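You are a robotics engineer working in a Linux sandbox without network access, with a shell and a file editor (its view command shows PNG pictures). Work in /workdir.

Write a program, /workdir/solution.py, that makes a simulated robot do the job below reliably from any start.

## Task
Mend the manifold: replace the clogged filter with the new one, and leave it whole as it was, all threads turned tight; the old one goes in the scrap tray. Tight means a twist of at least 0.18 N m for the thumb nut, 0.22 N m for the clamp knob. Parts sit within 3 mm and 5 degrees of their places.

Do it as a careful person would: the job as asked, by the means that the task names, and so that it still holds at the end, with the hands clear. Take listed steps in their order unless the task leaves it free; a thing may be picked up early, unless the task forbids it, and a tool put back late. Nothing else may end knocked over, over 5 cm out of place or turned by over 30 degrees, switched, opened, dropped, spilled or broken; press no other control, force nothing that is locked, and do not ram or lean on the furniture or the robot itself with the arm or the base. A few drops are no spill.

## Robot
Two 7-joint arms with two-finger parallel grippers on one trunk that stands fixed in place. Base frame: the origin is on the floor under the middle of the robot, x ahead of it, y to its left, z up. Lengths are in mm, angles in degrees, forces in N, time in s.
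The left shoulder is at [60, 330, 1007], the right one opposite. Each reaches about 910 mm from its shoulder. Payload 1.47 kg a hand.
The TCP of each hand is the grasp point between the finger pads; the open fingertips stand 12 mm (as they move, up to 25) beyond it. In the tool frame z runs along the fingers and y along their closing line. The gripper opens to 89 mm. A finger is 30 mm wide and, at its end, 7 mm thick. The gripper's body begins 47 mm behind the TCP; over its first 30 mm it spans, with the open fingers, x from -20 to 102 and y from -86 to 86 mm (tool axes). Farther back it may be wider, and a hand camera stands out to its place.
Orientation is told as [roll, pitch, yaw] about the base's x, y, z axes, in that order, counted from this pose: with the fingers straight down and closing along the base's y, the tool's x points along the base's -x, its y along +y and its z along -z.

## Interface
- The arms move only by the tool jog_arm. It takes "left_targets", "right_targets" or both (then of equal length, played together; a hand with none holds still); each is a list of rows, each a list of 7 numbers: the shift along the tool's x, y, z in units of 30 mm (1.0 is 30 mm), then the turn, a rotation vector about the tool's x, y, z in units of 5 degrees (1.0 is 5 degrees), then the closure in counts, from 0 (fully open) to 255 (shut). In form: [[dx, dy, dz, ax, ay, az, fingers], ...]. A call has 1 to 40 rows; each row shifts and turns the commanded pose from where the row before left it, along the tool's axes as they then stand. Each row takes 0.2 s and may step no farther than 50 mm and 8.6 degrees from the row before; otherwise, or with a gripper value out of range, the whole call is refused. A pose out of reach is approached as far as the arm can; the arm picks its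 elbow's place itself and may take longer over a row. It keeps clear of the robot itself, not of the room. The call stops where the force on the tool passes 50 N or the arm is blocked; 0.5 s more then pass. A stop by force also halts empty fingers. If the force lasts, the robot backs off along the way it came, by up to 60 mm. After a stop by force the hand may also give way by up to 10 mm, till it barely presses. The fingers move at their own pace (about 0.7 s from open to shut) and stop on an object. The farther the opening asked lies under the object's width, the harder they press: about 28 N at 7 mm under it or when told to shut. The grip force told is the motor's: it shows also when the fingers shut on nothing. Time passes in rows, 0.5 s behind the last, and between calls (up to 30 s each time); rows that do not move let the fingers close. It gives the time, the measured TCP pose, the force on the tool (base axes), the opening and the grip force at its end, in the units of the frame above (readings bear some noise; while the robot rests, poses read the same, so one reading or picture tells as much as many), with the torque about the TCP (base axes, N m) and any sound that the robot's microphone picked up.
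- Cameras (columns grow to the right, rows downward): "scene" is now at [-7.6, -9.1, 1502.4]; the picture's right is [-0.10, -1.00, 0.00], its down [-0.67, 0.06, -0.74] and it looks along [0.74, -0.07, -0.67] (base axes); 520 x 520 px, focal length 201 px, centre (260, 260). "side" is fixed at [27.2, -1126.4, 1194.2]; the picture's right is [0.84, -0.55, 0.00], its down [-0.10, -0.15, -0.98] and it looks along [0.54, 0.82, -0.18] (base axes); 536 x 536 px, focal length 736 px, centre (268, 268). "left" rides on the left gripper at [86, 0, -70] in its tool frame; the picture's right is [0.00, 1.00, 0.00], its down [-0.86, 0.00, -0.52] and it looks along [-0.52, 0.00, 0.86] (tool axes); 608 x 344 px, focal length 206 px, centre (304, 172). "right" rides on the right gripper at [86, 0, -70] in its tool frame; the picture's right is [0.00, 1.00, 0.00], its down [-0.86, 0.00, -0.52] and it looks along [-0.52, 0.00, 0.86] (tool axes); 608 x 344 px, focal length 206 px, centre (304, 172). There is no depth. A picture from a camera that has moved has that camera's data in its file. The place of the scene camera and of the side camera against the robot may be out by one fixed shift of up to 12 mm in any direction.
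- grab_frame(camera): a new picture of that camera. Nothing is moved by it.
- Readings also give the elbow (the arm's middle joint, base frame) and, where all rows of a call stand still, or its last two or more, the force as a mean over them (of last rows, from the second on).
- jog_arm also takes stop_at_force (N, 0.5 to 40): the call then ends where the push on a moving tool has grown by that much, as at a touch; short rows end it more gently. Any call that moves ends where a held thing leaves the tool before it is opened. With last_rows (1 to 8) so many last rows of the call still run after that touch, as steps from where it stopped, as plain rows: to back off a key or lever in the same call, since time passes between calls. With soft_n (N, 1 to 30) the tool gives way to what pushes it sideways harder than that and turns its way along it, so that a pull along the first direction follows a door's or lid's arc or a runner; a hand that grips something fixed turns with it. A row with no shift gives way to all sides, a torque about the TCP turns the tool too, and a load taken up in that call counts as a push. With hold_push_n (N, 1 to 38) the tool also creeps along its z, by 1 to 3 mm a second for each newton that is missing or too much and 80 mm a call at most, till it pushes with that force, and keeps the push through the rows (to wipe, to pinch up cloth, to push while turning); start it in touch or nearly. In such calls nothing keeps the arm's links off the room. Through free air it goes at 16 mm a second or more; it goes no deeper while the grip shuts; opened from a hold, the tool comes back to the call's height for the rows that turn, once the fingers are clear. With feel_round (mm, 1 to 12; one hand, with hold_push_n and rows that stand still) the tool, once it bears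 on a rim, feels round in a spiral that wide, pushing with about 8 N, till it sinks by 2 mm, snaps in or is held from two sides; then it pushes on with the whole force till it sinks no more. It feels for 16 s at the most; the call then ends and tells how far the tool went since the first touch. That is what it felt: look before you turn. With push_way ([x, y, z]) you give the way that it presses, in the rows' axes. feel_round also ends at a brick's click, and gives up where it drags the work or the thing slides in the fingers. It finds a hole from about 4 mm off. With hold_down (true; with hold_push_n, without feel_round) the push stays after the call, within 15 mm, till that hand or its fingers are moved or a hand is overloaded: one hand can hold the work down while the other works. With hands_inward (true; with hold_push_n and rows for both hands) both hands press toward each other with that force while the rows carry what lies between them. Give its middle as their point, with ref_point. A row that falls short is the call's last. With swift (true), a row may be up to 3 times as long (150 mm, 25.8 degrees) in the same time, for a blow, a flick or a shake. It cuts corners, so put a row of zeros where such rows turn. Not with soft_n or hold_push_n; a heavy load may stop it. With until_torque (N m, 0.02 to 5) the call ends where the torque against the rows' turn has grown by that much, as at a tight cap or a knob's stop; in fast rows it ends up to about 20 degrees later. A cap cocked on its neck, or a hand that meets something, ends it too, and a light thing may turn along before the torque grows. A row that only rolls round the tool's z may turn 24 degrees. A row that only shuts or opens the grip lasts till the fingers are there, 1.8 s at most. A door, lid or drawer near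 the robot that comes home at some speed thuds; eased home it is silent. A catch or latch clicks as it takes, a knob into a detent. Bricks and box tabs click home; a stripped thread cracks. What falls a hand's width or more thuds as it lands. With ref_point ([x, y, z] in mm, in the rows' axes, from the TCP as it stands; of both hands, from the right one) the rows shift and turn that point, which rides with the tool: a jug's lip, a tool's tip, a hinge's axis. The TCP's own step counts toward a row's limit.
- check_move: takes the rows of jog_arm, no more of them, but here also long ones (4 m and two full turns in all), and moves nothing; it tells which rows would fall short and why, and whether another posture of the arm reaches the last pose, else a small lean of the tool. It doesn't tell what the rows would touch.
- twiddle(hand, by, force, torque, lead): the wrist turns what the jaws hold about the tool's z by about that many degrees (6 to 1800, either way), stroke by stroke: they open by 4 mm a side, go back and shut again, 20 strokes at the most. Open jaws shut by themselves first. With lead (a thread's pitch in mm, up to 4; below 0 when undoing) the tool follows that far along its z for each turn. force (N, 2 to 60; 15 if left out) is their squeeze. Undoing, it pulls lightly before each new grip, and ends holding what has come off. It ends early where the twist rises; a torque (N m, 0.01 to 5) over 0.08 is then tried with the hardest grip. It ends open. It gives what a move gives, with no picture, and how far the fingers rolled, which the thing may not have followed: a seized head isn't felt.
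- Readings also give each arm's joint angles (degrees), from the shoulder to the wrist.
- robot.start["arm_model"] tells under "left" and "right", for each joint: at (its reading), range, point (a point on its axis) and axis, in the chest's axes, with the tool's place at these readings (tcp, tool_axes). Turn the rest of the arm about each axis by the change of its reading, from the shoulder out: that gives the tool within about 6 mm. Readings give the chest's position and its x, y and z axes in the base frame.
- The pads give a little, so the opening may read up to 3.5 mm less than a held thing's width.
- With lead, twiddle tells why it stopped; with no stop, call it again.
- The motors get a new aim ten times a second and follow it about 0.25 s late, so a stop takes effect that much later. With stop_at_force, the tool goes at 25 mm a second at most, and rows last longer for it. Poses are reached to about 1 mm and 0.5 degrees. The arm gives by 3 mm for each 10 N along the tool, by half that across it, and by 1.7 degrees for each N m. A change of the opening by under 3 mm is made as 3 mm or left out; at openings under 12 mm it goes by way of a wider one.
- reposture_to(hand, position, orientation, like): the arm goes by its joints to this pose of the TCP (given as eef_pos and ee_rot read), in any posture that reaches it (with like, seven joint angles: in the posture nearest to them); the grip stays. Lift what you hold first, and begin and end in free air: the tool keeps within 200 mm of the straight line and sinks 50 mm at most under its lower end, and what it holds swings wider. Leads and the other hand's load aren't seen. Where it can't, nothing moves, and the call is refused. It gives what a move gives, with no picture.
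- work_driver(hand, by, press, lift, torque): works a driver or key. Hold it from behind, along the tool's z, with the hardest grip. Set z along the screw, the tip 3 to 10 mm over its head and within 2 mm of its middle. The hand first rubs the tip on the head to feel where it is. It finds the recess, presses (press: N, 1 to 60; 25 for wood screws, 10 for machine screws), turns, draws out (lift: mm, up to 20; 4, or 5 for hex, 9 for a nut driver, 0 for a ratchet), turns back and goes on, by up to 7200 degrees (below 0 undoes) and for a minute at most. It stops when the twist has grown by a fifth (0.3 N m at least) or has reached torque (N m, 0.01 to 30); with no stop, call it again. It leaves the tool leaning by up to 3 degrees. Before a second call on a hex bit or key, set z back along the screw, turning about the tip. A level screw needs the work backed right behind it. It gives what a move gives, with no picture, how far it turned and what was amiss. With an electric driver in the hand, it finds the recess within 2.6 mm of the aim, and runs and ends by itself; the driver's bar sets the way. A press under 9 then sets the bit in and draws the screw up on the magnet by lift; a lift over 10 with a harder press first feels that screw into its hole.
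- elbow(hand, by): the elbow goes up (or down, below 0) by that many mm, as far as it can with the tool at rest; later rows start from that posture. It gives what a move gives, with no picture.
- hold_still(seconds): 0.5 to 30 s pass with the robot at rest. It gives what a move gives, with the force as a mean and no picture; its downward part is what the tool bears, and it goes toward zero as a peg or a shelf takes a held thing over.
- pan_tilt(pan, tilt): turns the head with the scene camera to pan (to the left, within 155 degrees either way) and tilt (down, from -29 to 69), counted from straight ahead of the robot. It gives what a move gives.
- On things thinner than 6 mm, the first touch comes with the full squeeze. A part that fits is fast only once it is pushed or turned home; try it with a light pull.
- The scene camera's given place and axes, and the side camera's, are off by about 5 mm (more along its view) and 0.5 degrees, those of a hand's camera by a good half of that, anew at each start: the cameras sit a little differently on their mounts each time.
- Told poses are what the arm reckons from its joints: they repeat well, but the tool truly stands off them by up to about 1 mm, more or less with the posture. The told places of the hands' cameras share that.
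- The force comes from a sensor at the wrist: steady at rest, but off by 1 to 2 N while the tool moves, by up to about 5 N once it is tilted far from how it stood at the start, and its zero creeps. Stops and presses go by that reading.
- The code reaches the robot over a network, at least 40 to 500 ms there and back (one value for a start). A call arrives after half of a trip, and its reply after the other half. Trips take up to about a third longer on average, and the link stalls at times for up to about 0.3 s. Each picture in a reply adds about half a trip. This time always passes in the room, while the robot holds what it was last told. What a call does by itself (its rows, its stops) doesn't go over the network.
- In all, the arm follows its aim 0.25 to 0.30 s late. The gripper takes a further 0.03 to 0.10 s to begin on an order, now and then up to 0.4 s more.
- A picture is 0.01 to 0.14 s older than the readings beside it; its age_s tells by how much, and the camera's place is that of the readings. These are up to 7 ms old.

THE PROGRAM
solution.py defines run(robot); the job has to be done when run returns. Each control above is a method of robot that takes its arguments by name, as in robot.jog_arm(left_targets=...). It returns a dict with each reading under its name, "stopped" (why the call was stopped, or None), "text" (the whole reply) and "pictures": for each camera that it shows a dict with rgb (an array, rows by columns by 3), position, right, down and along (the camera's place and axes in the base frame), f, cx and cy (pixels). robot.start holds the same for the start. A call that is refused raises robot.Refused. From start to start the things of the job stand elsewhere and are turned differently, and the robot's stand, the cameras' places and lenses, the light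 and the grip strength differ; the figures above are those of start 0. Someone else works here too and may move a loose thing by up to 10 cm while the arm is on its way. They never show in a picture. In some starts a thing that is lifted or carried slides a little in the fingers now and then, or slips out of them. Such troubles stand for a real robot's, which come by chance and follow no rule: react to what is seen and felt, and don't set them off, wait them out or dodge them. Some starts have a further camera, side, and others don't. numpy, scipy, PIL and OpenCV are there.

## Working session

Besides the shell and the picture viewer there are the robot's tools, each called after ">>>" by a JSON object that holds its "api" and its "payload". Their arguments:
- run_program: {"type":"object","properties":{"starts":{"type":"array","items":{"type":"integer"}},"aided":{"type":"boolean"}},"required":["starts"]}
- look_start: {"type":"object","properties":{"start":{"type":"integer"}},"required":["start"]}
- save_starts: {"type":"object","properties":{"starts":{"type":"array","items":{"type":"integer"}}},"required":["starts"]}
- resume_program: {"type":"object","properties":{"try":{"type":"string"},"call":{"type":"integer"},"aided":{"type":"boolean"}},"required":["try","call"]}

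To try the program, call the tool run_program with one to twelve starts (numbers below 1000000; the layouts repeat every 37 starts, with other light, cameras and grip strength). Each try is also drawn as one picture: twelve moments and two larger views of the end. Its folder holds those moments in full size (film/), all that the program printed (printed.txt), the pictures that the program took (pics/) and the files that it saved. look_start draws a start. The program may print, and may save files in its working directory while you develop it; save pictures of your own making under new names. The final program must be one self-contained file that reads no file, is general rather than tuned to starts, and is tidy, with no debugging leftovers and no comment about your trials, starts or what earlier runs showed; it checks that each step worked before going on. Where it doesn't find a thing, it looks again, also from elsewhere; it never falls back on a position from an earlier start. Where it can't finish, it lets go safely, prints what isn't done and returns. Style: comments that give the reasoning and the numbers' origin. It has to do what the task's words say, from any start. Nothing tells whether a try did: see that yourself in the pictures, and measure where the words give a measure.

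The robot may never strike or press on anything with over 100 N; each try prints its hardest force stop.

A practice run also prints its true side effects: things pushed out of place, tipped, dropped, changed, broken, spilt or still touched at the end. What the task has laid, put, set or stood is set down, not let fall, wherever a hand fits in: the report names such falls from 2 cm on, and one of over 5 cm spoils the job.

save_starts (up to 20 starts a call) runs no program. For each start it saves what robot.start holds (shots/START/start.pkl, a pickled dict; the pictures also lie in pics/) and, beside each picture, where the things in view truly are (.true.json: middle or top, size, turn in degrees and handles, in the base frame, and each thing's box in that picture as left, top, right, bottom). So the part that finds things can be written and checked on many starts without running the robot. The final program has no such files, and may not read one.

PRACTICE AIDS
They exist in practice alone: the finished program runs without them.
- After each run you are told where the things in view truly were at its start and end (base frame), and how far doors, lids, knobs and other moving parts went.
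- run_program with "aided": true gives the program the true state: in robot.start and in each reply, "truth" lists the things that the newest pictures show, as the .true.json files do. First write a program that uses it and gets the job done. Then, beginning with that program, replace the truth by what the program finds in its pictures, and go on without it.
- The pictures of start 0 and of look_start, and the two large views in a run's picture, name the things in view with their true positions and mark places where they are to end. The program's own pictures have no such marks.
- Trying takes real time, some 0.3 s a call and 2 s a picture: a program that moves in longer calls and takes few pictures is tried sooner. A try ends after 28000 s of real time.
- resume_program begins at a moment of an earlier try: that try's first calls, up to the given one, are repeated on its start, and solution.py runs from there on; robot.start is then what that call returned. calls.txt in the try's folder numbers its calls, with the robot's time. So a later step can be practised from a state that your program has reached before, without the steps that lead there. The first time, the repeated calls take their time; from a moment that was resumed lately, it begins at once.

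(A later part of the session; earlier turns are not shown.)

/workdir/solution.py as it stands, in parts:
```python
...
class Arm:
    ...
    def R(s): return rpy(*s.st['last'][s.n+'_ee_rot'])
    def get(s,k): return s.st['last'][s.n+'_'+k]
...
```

>>> {"api": "resume_program", "payload": {"try": "runs/008_start0", "call": 222, "aided": true}}

```text
start 0: the program ran to its end; ended at 1029 s after 116 calls; force stops 0; side effects: none; picture: runs/010_start0/film.png
truly, at the start (base frame, mm): bowl seal middle [690.0, -100.0, 782.0], turned -90.0 degrees; new filter middle [576.0, -181.0, 770.0], turned -146.0 degrees; filter bowl middle [690.0, -100.0, 831.0], turned -90.0 degrees; fiber washer middle [690.0, -100.0, 880.0], turned -90.0 degrees; clamp knob middle [690.0, -100.0, 894.0], turned -90.0 degrees; scrap top [745.0, 180.0, 744.0], turned -55.0 degrees
truly, at the end (base frame, mm): bowl seal middle [690.0, -100.0, 782.0], turned -90.0 degrees; filter core middle [690.0, -100.0, 818.0], turned -90.0 degrees; new filter middle [690.0, -100.0, 818.0], turned -145.0 degrees; end disc middle [690.0, -100.0, 851.0], turned -90.0 degrees; filter bowl middle [690.0, -100.0, 831.0], turned -91.0 degrees; fiber washer middle [690.0, -100.0, 880.0], turned -91.0 degrees; thumb nut middle [690.0, -100.0, 859.0], turned -43.0 degrees; clamp knob middle [690.0, -100.0, 894.0], turned 119.0 degrees; clogged filter middle [560.0, -421.0, 770.0], turned -90.0 degrees; scrap top [745.0, 180.0, 744.0], turned -55.0 degrees; leaflet middle [988.0, -203.0, 873.0], turned -86.0 degrees; scrap tray middle [745.0, 180.0, 755.0], turned -55.0 degrees
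6, -11.2, 60.2, 8.2, 75.0, 89.2]
[1018.4] right turn -> [690.1, -100.2, 913.2] [0.1, 0.1, 105.0] F [-2.0, -1.9, 2.2] M [0.24, -0.05, 0.24] op 37.6 27.1 J [26.5, 45.6, -11.5, 60.2, 8.4, 75.1, 91.2]
[1019.6] right turn -> [690.1, -100.2, 913.2] [0.1, 0.1, 103.2] F [-0.6, -0.7, 1.3] M [-0.02, 0.12, 0.25] op 37.6 28.1 J [26.7, 45.6, -11.8, 60.3, 8.6, 75.0, 92.9]
[1020.9] right turn -> [690.1, -100.2, 913.2] [0.1, 0.1, 100.9] F [-2.0, -1.6, 2.4] M [0.1, 0.05, 0.3] op 37.6 27.8 J [26.9, 45.6, -12.2, 60.3, 8.9, 75.1, 95.0]
[1022.2] right turn -> [690.0, -100.2, 913.2] [0.1, 0.1, 99.1] F [0.9, -0.7, 1.1] M [0.0, 0.2, 0.29] op 37.6 28.0 J [27.1, 45.6, -12.5, 60.3, 9.1, 75.0, 96.8]
[1023.5] right turn -> [690.0, -100.2, 913.2] [0.1, 0.1, 97.2] F [-0.1, -1.9, 1.4] M [0.29, -0.3, 0.28] op 37.6 28.0 J [27.3, 45.6, -12.8, 60.3, 9.4, 75.1, 98.6]
[1024.8] right turn -> [690.0, -100.2, 913.2] [0.1, 0.1, 95.1] F [0.2, -0.9, 1.5] M [0.03, 0.3, 0.31] op 37.6 28.1 J [27.5, 45.6, -13.2, 60.4, 9.6, 75.0, 100.6]
[1026.1] right turn -> [690.0, -100.2, 913.2] [0.1, 0.1, 93.1] F [-2.6, -2.0, 2.4] M [0.26, -0.37, 0.35] op 37.6 27.7 J [27.6, 45.7, -13.5, 60.2, 9.9, 75.2, 102.4]
[1027.4] right grip 98.16643159379407 -> [689.9, -100.7, 913.0] [0.1, 0.1, 92.5] F [0.0, -1.0, 1.2] M [0.15, 0.0, 0.03] op 54.0 0.0 J [27.7, 45.7, -13.6, 60.3, 10.0, 75.1, 103.0]
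[1028.7] right go [ 689.9 -100.7  953. ] -> [689.9, -100.1, 953.9] [0.1, 0.1, 92.5] F [0.1, -1.1, 1.2] M [0.17, 0.02, 0.02] op 54.0 0.0 J [27.0, 45.7, -13.6, 53.6, 9.7, 81.8, 103.4]
    T bowl seal [690.0, -100.0, 782.0] [54.0, 54.0, 4.0] -90.0 0 [780.0, 784.0]
    T filter core [690.0, -100.0, 818.0] [20.0, 20.0, 60.0] -90.0 0 [788.0, 848.0]
    T new filter [690.0, -100.0, 818.0] [28.0, 28.0, 60.0] -145.0 0 [788.0, 848.0]
    T end disc [690.0, -100.0, 851.0] [32.0, 32.0, 6.0] -90.0 0 [848.0, 854.0]
    T filter bowl [690.0, -100.0, 831.0] [51.0, 51.0, 94.0] -91.0 0 [784.0, 878.0]
    T fiber washer [690.0, -100.0, 880.0] [22.0, 22.0, 4.0] -91.0 0 [878.0, 882.0]
    T thumb nut [690.0, -100.0, 859.0] [26.0, 26.0, 11.0] -43.0 0 [854.0, 865.0]
    T clamp knob [690.0, -100.0, 894.0] [38.0, 38.0, 25.0] 119.0 0 [882.0, 907.0]
    T clogged filter [560.0, -421.0, 770.0] [28.0, 28.0, 60.0] -90.0 0 [740.0, 800.0]
    T scrap [745.0, 180.0, 744.0] [144.0, 104.0] -55.0 None None
    T leaflet [988.0, -203.0, 873.0] [420.0, 193.0, 265.0] -86.0 0 [740.0, 1005.0]
    T scrap tray [745.0, 180.0, 755.0] [150.0, 110.0, 30.0] -55.0 0 [740.0, 770.0]
```

```bash
cd /workdir; cut -c1-260 runs/010_start0/printed.txt | sed 's/ J .*//'
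```

```text
[776.3] right tw {'by': 1800, 'lead': 1.0, 'force': 15, 'torque': 0.25} -> [689.5, -99.7, 882.3] [-0.4, 0.2, 29.9] F [-0.2, -0.6, 1.1] M [0.1, -0.02, 0.02] op 38.4 0.1
    fingers rolled: 990.0 | strokes: 7
    T thumb nut [690.0, -100.0, 861.0] [26.0, 26.0, 11.0] 16.0 0 [856.0, 867.0]
[842.9] right tw {'by': 1800, 'lead': 1.0, 'force': 15, 'torque': 0.25} -> [689.9, -99.4, 879.9] [0.5, 0.5, -151.7] F [0.1, -0.9, 0.9] M [0.14, 0.01, 0.03] op 38.4 0.0
    fingers rolled: 771.0 | strokes: 7 | stopped: the twist at the wrist rose to the torque asked for
    T thumb nut [690.0, -100.0, 859.0] [26.0, 26.0, 11.0] -43.0 0 [854.0, 865.0]
[846.6] right go [ 690.  -100.   880.5] -> [690.4, -99.7, 880.2] [0.2, 0.0, -60.1] F [-0.3, -0.9, 0.6] M [0.14, -0.04, 0.03] op 38.4 0.0
[847.7] right grip 255 -> [690.2, -99.8, 880.3] [0.2, 0.0, -59.6] F [-1.1, -0.9, 1.0] M [0.18, -0.19, 0.05] op 25.2 27.9
[849.0] right turn -> [690.2, -99.7, 880.3] [0.1, 0.0, -60.2] F [-0.9, -1.2, 1.8] M [0.01, 0.11, 0.23] op 25.2 27.8
[850.3] right turn -> [690.2, -99.7, 880.3] [0.1, 0.0, -60.9] F [1.4, 0.2, 0.8] M [0.13, -0.06, 0.32] op 25.2 27.8
    T thumb nut [690.0, -100.0, 859.0] [26.0, 26.0, 11.0] -43.0 0 [854.0, 865.0]
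[851.6] right grip 129.19605077574047 -> [690.2, -99.7, 880.3] [0.1, 0.0, -61.5] F [0.0, -0.6, 1.1] M [0.1, 0.0, 0.02] op 43.6 0.0
[853.1] right go [ 690 -100  935] -> [689.4, -99.3, 934.8] [-0.1, 0.0, -59.7] F [-0.2, -0.8, 0.7] M [0.12, -0.02, 0.02] op 43.6 0.1
[855.8] right go [ 640 -380  935] -> [639.3, -380.1, 935.5] [-0.1, 0.0, -60.2] F [-0.3, -0.9, 0.6] M [0.13, -0.05, 0.03] op 74.4 0.1
[857.3] right go [ 640. -380.  860.] -> [640.3, -380.3, 859.5] [-0.1, 0.0, -60.2] F [-0.1, -0.8, 0.9] M [0.12, -0.01, 0.03] op 74.4 0.1
[858.6] right fine -> [640.1, -380.2, 859.9] [-0.1, 0.1, -60.2] F [-0.4, -0.6, 0.9] M [0.09, -0.05, 0.02] op 74.4 0.2
[859.9] right go [ 640 -380  825] -> [639.8, -379.5, 824.5] [0.1, -0.1, -59.7] F [-0.1, -0.6, 0.9] M [0.08, -0.03, 0.04] op 74.4 0.1
[861.5] right grip 129.19605077574047 -> [640.4, -379.9, 824.8] [0.0, -0.1, -59.7] F [-0.8, -0.6, 1.0] M [0.11, -0.05, 0.03] op 50.1 21.4
[863.6] right go [ 640 -380  990] -> [639.2, -380.1, 990.3] [0.1, -0.2, -60.2] F [-0.1, -1.0, -0.7] M [0.15, -0.01, 0.02] op 50.1 22.0
[866.3] right go [ 690 -100  990] -> [689.9, -99.7, 990.5] [0.1, 0.1, -60.1] F [-0.3, -0.8, -0.6] M [0.12, -0.05, 0.03] op 50.1 21.9
[867.7] right go [ 690. -100.  988.] -> [689.8, -100.6, 988.3] [0.1, 0.1, -60.1] F [-0.3, -0.6, -0.5] M [0.09, -0.05, 0.03] op 50.1 21.8
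[869.0] right fine -> [690.0, -100.5, 988.7] [0.2, 0.1, -60.1] F [-0.1, -1.0, -0.5] M [0.14, -0.02, 0.04] op 50.1 22.2
[870.5] right fine -> [690.1, -99.8, 987.6] [-0.5, 0.0, -60.0] F [0.0, -1.2, -0.6] M [0.18, 0.0, 0.02] op 50.1 22.5
[876.3] right go [690.1 -99.8 859.6] -> [689.6, -100.0, 868.6] [0.1, 0.1, -60.0] F [0.2, -0.7, 1.2] M [0.16, 0.05, 0.03] op 50.1 22.3
      stopped in row 26 (right hand): the force on the tool changed by as much as was asked; the commanded pose now lies on the row's line, as far along as the tool got
    T bowl seal [690.0, -100.0, 782.0] [54.0, 54.0, 4.0] -90.0 0 [780.0, 784.0]
    T filter bowl [690.0, -100.0, 831.0] [51.0, 51.0, 94.0] -91.0 0 [784.0, 878.0]
[877.9] right grip 55.85331452750352 -> [689.6, -100.0, 868.5] [0.1, 0.1, -60.0] F [0.1, -1.1, 1.3] M [0.18, 0.02, 0.02] op 69.5 0.1
[879.3] right go [ 690 -100  935] -> [689.7, -99.6, 935.4] [0.1, 0.1, -60.0] F [-0.2, -0.7, 1.0] M [0.11, -0.03, 0.02] op 69.9 0.1
[881.8] right go [ 540 -301  935] -> [541.3, -301.9, 934.5] [0.2, -0.1, -59.8] F [-0.1, -0.8, 1.0] M [0.12, -0.02, 0.03] op 36.0 0.0
[883.7] right go [ 540.2 -300.7  790. ] -> [540.1, -301.0, 790.1] [-0.1, 0.2, -59.9] F [-0.1, -0.9, 1.1] M [0.14, -0.03, 0.02] op 36.0 0.0
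[885.0] right fine -> [540.2, -301.2, 790.5] [0.0, 0.1, -60.1] F [-0.3, -1.0, 1.1] M [0.16, -0.04, 0.03] op 36.0 0.0
[886.5] right fine -> [540.1, -300.9, 789.7] [0.0, 0.1, -59.8] F [-0.2, -0.9, 1.1] M [0.14, -0.02, 0.02] op 36.0 0.0
[887.8] right go [ 540.1 -300.9  765.7] -> [539.9, -300.6, 766.3] [-0.2, -0.4, -59.9] F [-0.4, -0.8, 1.1] M [0.12, -0.06, 0.03] op 36.0 0.0
[889.1] right grip 211.00141043723553 -> [539.7, -300.5, 765.5] [-0.2, -0.4, -59.9] F [-0.3, -0.7, 1.2] M [0.11, -0.05, 0.03] op 22.0 22.0
[891.4] right go [ 540 -301  935] -> [540.2, -302.0, 935.9] [-0.2, -0.4, -59.9] F [0.0, -0.9, 0.8] M [0.14, 0.0, 0.03] op 22.0 21.7
[893.9] right go [ 690 -100  935] -> [690.8, -99.7, 935.7] [0.3, 0.1, -60.1] F [-0.2, -0.9, 1.3] M [0.14, -0.03, 0.02] op 22.0 21.8
[895.1] right go [ 690. -100.  925.] -> [689.2, -100.3, 924.1] [-0.2, 0.1, -60.1] F [-0.2, -0.4, 1.5] M [0.06, -0.03, 0.03] op 22.0 22.1
[896.4] right fine -> [690.0, -100.0, 924.7] [-0.1, 0.1, -59.8] F [-0.3, -1.0, 1.1] M [0.17, -0.04, 0.02] op 22.0 22.0
[899.2] right go [ 690.  -100.   896.7] -> [690.0, -100.0, 903.2] [-0.1, 0.1, -60.3] F [-0.4, -0.7, 1.5] M [0.13, 0.0, 0.02] op 22.0 22.2
      stopped in row 11 (right hand): the force on the tool changed by as much as was asked; the commanded pose now lies on the row's line, as far along as the tool got
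    T fiber washer [690.0, -100.0, 880.0] [22.0, 22.0, 4.0] -90.0 0 [878.0, 882.0]
[900.7] right grip 151.76304654442876 -> [690.1, -100.0, 903.1] [-0.1, 0.1, -60.3] F [-0.1, -0.7, 1.0] M [0.12, -0.02, 0.03] op 36.0 0.1
[902.0] right go [ 690 -100  935] -> [689.6, -99.4, 935.0] [-0.1, 0.1, -60.3] F [-0.2, -0.8, 0.9] M [0.13, -0.03, 0.03] op 36.0 0.1
[904.3] right go [ 600 -300  935] -> [601.2, -301.1, 935.4] [0.1, -0.1, -59.8] F [0.1, -0.7, 1.3] M [0.11, 0.0, 0.03] op 54.9 0.1
[906.2] right go [ 600. -300.  800.] -> [600.3, -299.3, 799.3] [0.1, -0.1, -59.8] F [0.0, -0.7, 1.4] M [0.1, 0.0, 0.03] op 54.9 0.0
[907.5] right fine -> [600.4, -299.6, 799.5] [0.2, -0.1, -60.1] F [-0.2, -1.0, 1.5] M [0.15, -0.03, 0.03] op 54.9 0.1
[909.0] right fine -> [600.4, -300.3, 800.2] [-0.2, 0.2, -60.1] F [-0.1, -0.8, 1.4] M [0.13, -0.02, 0.03] op 54.9 0.0
[910.5] right fine -> [599.3, -300.2, 800.2] [0.1, 0.0, -59.8] F [-0.1, -1.1, 1.2] M [0.16, -0.02, 0.03] op 54.9 0.0
[911.8] right go [ 599.3 -300.2  775.2] -> [599.4, -300.2, 774.8] [0.1, 0.0, -59.8] F [-0.1, -0.9, 1.2] M [0.14, -0.02, 0.03] op 54.9 0.0
[913.6] right grip 165.86741889985896 -> [599.4, -300.2, 775.0] [0.1, 0.0, -59.8] F [-0.3, -0.8, 1.5] M [0.12, -0.05, 0.02] op 37.2 19.6
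[915.7] right go [ 600 -300  950] -> [600.4, -299.1, 950.2] [0.1, 0.0, -59.8] F [-0.3, -0.7, 0.7] M [0.11, -0.04, 0.03] op 37.2 19.5
[918.0] right go [ 690 -100  950] -> [690.3, -100.1, 948.7] [-0.1, -0.2, -60.0] F [-0.3, -0.6, 0.8] M [0.1, -0.03, 0.01] op 37.2 19.4
[920.6] right go [ 690. -100.  940.] -> [690.6, -100.1, 940.0] [-0.1, 0.1, -0.2] F [0.0, -0.8, 1.0] M [0.14, 0.01, 0.02] op 37.2 19.2
[921.9] right fine -> [690.7, -100.1, 939.9] [-0.1, 0.1, 0.0] F [-0.1, -0.9, 0.9] M [0.14, -0.01, 0.03] op 37.2 19.1
[923.4] right fine -> [690.1, -100.1, 940.2] [0.0, 0.0, -0.3] F [-0.3, -1.1, 1.2] M [0.17, -0.05, 0.03] op 37.2 19.5
[925.9] right go [ 690.1 -100.1  912.2] -> [690.5, -99.6, 922.8] [0.1, -0.1, -0.3] F [-0.2, -0.8, 1.9] M [0.17, -0.03, 0.02] op 37.2 19.3
      stopped in row 9 (right hand): the force on the tool changed by as much as was asked; the commanded pose now lies on the row's line, as far along as the tool got
    T clamp knob [690.0, -100.0, 900.0] [38.0, 38.0, 25.0] 147.0 0 [888.0, 913.0]
[927.2] right grip 165.86741889985896 -> [690.5, -99.6, 922.8] [0.1, -0.1, -0.3] F [-0.2, -0.9, 1.0] M [0.17, 0.01, 0.02] op 37.2 19.5
[931.1] right stroke -> [690.1, -99.4, 921.7] [0.1, -0.1, 120.1] F [0.2, -0.3, 0.8] M [0.08, -0.01, 0.0] op 37.2 19.1

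    T clamp knob [690.0, -100.0, 900.0] [38.0, 38.0, 25.0] -93.0 0 [887.0, 912.0]
[935.5] right grip 165.86741889985896 -> [689.8, -99.7, 922.3] [0.3, 0.0, 0.0] F [-0.2, -0.6, 1.2] M [0.12, -0.04, 0.02] op 38.0 21.7
[939.8] right stroke -> [690.2, -99.8, 921.0] [0.1, 0.0, 119.9] F [0.3, 0.1, 1.3] M [0.12, 0.02, 0.03] op 38.0 22.6

    T clamp knob [690.0, -100.0, 899.0] [38.0, 38.0, 25.0] 27.0 0 [887.0, 912.0]
[944.2] right grip 165.86741889985896 -> [689.4, -99.8, 921.2] [0.3, -0.2, -0.1] F [-1.2, -0.2, 2.7] M [0.22, 0.02, 0.04] op 37.6 21.5
[946.9] right stroke -> [690.3, -100.0, 920.2] [0.0, 0.1, 119.7] F [0.2, -0.5, 3.5] M [0.1, -0.01, 0.06] op 37.6 21.5

    T clamp knob [690.0, -100.0, 898.0] [38.0, 38.0, 25.0] 147.0 0 [886.0, 911.0]
[951.9] right grip 165.86741889985896 -> [690.0, -99.8, 919.7] [0.2, 0.0, -0.2] F [-0.5, -1.0, 1.3] M [0.17, -0.06, 0.02] op 37.2 15.9
[956.2] right stroke -> [690.0, -99.6, 918.8] [0.1, -0.1, 119.9] F [0.1, -1.0, 1.3] M [0.09, 0.03, 0.05] op 37.2 16.6

    T clamp knob [690.0, -100.0, 898.0] [38.0, 38.0, 25.0] -93.0 0 [885.0, 910.0]
[961.3] right grip 165.86741889985896 -> [690.0, -99.8, 918.8] [0.2, 0.0, -0.2] F [0.2, -0.5, 1.2] M [0.13, 0.01, 0.01] op 37.6 21.9
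[965.2] right stroke -> [690.0, -99.6, 917.6] [0.2, 0.0, 119.6] F [-0.1, -1.3, 1.1] M [0.17, -0.02, 0.04] op 37.6 21.9

    T clamp knob [690.0, -100.0, 897.0] [38.0, 38.0, 25.0] 27.0 0 [885.0, 910.0]
[970.4] right grip 165.86741889985896 -> [689.5, -99.7, 917.0] [0.3, 0.0, 0.1] F [-0.5, -0.6, 1.3] M [0.14, -0.05, 0.01] op 37.6 19.5
[974.2] right stroke -> [690.2, -100.2, 915.9] [0.2, 0.1, 119.4] F [2.9, 0.4, 1.2] M [0.16, 0.01, 0.07] op 37.6 18.9

    T clamp knob [690.0, -100.0, 896.0] [38.0, 38.0, 25.0] 146.0 0 [884.0, 909.0]
[980.3] right grip 165.86741889985896 -> [689.7, -99.7, 917.6] [0.3, -0.1, -0.1] F [-0.4, -0.7, 3.1] M [0.09, 0.01, 0.03] op 37.2 16.3
[983.8] right stroke -> [690.2, -100.0, 916.7] [0.0, 0.0, 119.4] F [0.2, -0.4, 3.6] M [0.17, 0.07, 0.06] op 37.2 16.9

    T clamp knob [690.0, -100.0, 896.0] [38.0, 38.0, 25.0] -94.0 0 [883.0, 908.0]
[988.9] right grip 165.86741889985896 -> [689.6, -99.6, 915.2] [0.2, 0.0, 0.1] F [-0.2, -0.7, 1.0] M [0.14, 0.0, 0.03] op 37.6 18.9
[992.0] right stroke -> [690.1, -99.9, 914.2] [0.1, -0.1, 119.6] F [0.5, -0.4, 1.2] M [0.23, 0.05, 0.02] op 37.6 19.1

    T clamp knob [690.0, -100.0, 895.0] [38.0, 38.0, 25.0] 25.0 0 [883.0, 908.0]
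[996.5] right grip 165.86741889985896 -> [689.1, -99.6, 914.4] [0.2, 0.0, -0.1] F [-3.7, -1.5, 1.9] M [0.1, -0.04, 0.0] op 37.6 21.8
[1000.1] right stroke -> [690.5, -100.0, 913.3] [0.1, 0.1, 132.2] F [0.0, -0.4, 1.4] M [0.13, 0.0, -0.05] op 37.6 21.2
stopped in row 10 (right hand): the torque grew by the amount asked; the commanded pose is now the measured one
    T clamp knob [690.0, -100.0, 894.0] [38.0, 38.0, 25.0] 158.0 0 [882.0, 907.0]
[1001.6] right turn -> [690.5, -100.0, 913.3] [0.1, 0.1, 130.8] F [-0.1, -0.8, 1.3] M [0.13, 0.0, 0.09] op 37.6 27.5
[1002.9] right turn -> [690.4, -100.0, 913.3] [0.1, 0.1, 128.9] F [-0.1, -1.2, 1.2] M [0.17, 0.01, 0.09] op 37.6 27.5
[1004.2] right turn -> [690.4, -100.0, 913.3] [0.1, 0.1, 126.9] F [-0.3, -1.1, 1.1] M [0.16, 0.0, 0.1] op 37.6 27.6
[1005.5] right turn -> [690.4, -100.1, 913.3] [0.1, 0.1, 124.9] F [-0.4, -1.2, 1.3] M [0.19, -0.02, 0.1] op 37.6 26.9
[1006.8] right turn -> [690.4, -100.1, 913.3] [0.1, 0.1, 122.9] F [-0.1, -1.1, 1.4] M [0.15, 0.0, 0.12] op 37.6 27.1
[1008.1] right turn -> [690.4, -100.1, 913.3] [0.1, 0.1, 120.8] F [0.0, -1.2, 1.3] M [0.15, -0.01, 0.15] op 37.6 27.7
[1009.4] right turn -> [690.3, -100.1, 913.3] [0.1, 0.1, 118.9] F [-0.1, -1.3, 1.3] M [0.17, -0.02, 0.12] op 37.6 27.4
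[1010.6] right turn -> [690.3, -100.1, 913.3] [0.1, 0.1, 116.9] F [0.2, -1.2, 1.4] M [0.18, 0.01, 0.15] op 37.6 27.8
[1011.9] right turn -> [690.3, -100.1, 913.3] [0.1, 0.1, 114.9] F [-0.2, -1.0, 1.2] M [0.17, -0.02, 0.17] op 37.6 27.6
[1013.2] right turn -> [690.2, -100.2, 913.3] [0.2, 0.1, 113.0] F [-0.3, -1.0, 1.3] M [0.16, -0.05, 0.23] op 37.6 27.9
[1014.5] right turn -> [690.2, -100.2, 913.3] [0.2, 0.1, 110.8] F [-0.6, -1.6, 1.6] M [0.14, -0.08, 0.21] op 37.6 27.6
[1015.8] right turn -> [690.2, -100.2, 913.3] [0.2, 0.1, 109.0] F [-1.5, -1.7, 1.9] M [0.26, -0.06, 0.16] op 37.6 27.4
[1017.1] right turn -> [690.2, -100.2, 913.2] [0.1, 0.1, 107.1] F [1.0, -0.6, 1.2] M [0.08, -0.03, 0.24] op 37.6 27.3
[1018.4] right turn -> [690.1, -100.2, 913.2] [0.1, 0.1, 105.0] F [-2.0, -1.9, 2.2] M [0.24, -0.05, 0.24] op 37.6 27.1
[1019.6] right turn -> [690.1, -100.2, 913.2] [0.1, 0.1, 103.2] F [-0.6, -0.7, 1.3] M [-0.02, 0.12, 0.25] op 37.6 28.1
[1020.9] right turn -> [690.1, -100.2, 913.2] [0.1, 0.1, 100.9] F [-2.0, -1.6, 2.4] M [0.1, 0.05, 0.3] op 37.6 27.8
[1022.2] right turn -> [690.0, -100.2, 913.2] [0.1, 0.1, 99.1] F [0.9, -0.7, 1.1] M [0.0, 0.2, 0.29] op 37.6 28.0
[1023.5] right turn -> [690.0, -100.2, 913.2] [0.1, 0.1, 97.2] F [-0.1, -1.9, 1.4] M [0.29, -0.3, 0.28] op 37.6 28.0
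[1024.8] right turn -> [690.0, -100.2, 913.2] [0.1, 0.1, 95.1] F [0.2, -0.9, 1.5] M [0.03, 0.3, 0.31] op 37.6 28.1
[1026.1] right turn -> [690.0, -100.2, 913.2] [0.1, 0.1, 93.1] F [-2.6, -2.0, 2.4] M [0.26, -0.37, 0.35] op 37.6 27.7
[1027.4] right grip 98.16643159379407 -> [689.9, -100.7, 913.0] [0.1, 0.1, 92.5] F [0.0, -1.0, 1.2] M [0.15, 0.0, 0.03] op 54.0 0.0
[1028.7] right go [ 689.9 -100.7  953. ] -> [689.9, -100.1, 953.9] [0.1, 0.1, 92.5] F [0.1, -1.1, 1.2] M [0.17, 0.02, 0.02] op 54.0 0.0
    T bowl seal [690.0, -100.0, 782.0] [54.0, 54.0, 4.0] -90.0 0 [780.0, 784.0]
    T filter core [690.0, -100.0, 818.0] [20.0, 20.0, 60.0] -90.0 0 [788.0, 848.0]
    T new filter [690.0, -100.0, 818.0] [28.0, 28.0, 60.0] -145.0 0 [788.0, 848.0]
    T end disc [690.0, -100.0, 851.0] [32.0, 32.0, 6.0] -90.0 0 [848.0, 854.0]
    T filter bowl [690.0, -100.0, 831.0] [51.0, 51.0, 94.0] -91.0 0 [784.0, 878.0]
    T fiber washer [690.0, -100.0, 880.0] [22.0, 22.0, 4.0] -91.0 0 [878.0, 882.0]
    T thumb nut [690.0, -100.0, 859.0] [26.0, 26.0, 11.0] -43.0 0 [854.0, 865.0]
    T clamp knob [690.0, -100.0, 894.0] [38.0, 38.0, 25.0] 119.0 0 [882.0, 907.0]
    T clogged filter [560.0, -421.0, 770.0] [28.0, 28.0, 60.0] -90.0 0 [740.0, 800.0]
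    T scrap [745.0, 180.0, 744.0] [144.0, 104.0] -55.0 None None
    T leaflet [988.0, -203.0, 873.0] [420.0, 193.0, 265.0] -86.0 0 [740.0, 1005.0]
    T scrap tray [745.0, 180.0, 755.0] [150.0, 110.0, 30.0] -55.0 0 [740.0, 770.0]
```

```bash
cd /workdir; cat > dev/e2.py <<'E'
import numpy as np, cv2, pickle
from scipy.spatial.transform import Rotation as Rot
DOWN=np.diag([-1.,1.,-1.])
def attitude(yaw,lean=0.):
    return Rot.from_euler('yz',[lean,yaw],degrees=True).as_matrix()@DOWN
LOG=[]
class Hand:
    def __init__(s,robot,name):
        s.robot=robot; s.name=name; s.side=1 if name=='left' else -1
        s.shoulder=np.array([60,330.*s.side,1007]); s.closure=0; s.yaw=0.; s.lean=0.
        s.read(robot.start); s.aim_p,s.aim_R=s.p,s.R
    def read(s,r):
        s.last=r
        s.p=np.array(r[s.name+'_eef_pos'],float); s.R=Rot.from_euler('xyz',r[s.name+'_ee_rot'],degrees=True).as_matrix()@DOWN
    def az(s,p): return np.degrees(np.arctan2(p[1]-s.shoulder[1],p[0]-s.shoulder[0]))
    def go(s,p,yaw=None,lean=None,step=45):
        p=np.array(p,float); yaw=s.yaw if yaw is None else yaw; lean=s.lean if lean is None else lean
        n=int(max(1,np.ceil(np.linalg.norm(p-s.aim_p)/step),np.ceil(np.hypot(yaw-s.yaw,lean-s.lean)/7.5)))
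        rows=[]; p0=s.aim_p; a,Ra=s.aim_p,s.aim_R
        for i in range(1,n+1):
            t=i/n; b=p0+(p-p0)*t; Rb=attitude(s.yaw+(yaw-s.yaw)*t,s.lean+(lean-s.lean)*t)
            rows.append([*(Ra.T@(b-a)/30),*(Rot.from_matrix(Ra.T@Rb).as_rotvec(degrees=True)/5),s.closure]); a,Ra=b,Rb
        rows.append([0]*6+[s.closure])
        rows=[[float(x) for x in r] for r in rows]
        for i in range(0,len(rows),40):
            r=s.robot.jog_arm(**{s.name+'_targets':rows[i:i+40]}); s.read(r)
        s.aim_p,s.aim_R,s.yaw,s.lean=a,Ra,yaw,lean
        print(r['time_s'],s.name,np.round(p,1),round(yaw),round(lean),'err',np.round(s.p-p,1),np.round(Rot.from_matrix(s.R@Ra.T).as_rotvec(degrees=True),1),r[s.name+'_joint angles'],r['stopped'])
        if np.linalg.norm(s.p-p)>2.5: s.aim_p,s.aim_R=s.p,s.R
    def snap(s,tag):
        r=s.robot.grab_frame(camera=s.name)
        LOG.append(dict(tag=tag,hand=s.name,pic=r['pictures'][s.name],p=s.p,R=s.R,truth=r.get('truth'),J=s.last[s.name+'_joint angles']))
def run(robot):
    H={n:Hand(robot,n) for n in ('left','right')}
    for h in H.values():
        h.closure=235
        h.go([500,280*h.side,1100],h.side*90)
        h.go([690,260*h.side,1070],h.side*180,31); h.snap('survey')
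    k=[t for t in robot.start['truth'] if t['name']=='clamp knob'][0]['centre']
    m=min(H.values(),key=lambda h:np.hypot(*(h.shoulder-k)[:2]))
    o=[h for h in H.values() if h is not m][0]
    o.go([450,400*o.side,1050],o.side*180,0)
    az=m.az(k); c=np.array([k[0],k[1],0.]); u=np.array([np.cos(np.radians(az)),np.sin(np.radians(az)),0]); v=np.array([-u[1],u[0],0])
    m.closure=80
    m.go(c+[0,0,1000],az+m.side*180,25); m.snap('cal')
    m.go(c+[0,0,940],az+m.side*180,15); m.snap('cal')
    for th in (180,300,240,120,60):
        m.go(c+[0,0,935],az+m.side*th,0); m.snap('cal')
    m.go(c+[0,0,980]-40*u,az+m.side*60,0); m.snap('cal')
    m.go(c+[0,0,980]-40*u,az+m.side*180,0); m.snap('cal')
    m.go(c+[0,0,980]-40*u,az+m.side*300,0); m.snap('cal')
    m.go(c+[0,0,935],az+m.side*180,0); m.snap('cal')
    m.go(c+[0,0,915],az+m.side*180,0); m.snap('cal')
    m.go(c+[0,0,960],az+m.side*180,10)
    pickle.dump(LOG,open('log.pkl','wb'))
E
cp dev/e2.py solution.py
```

```text
(no output)
```

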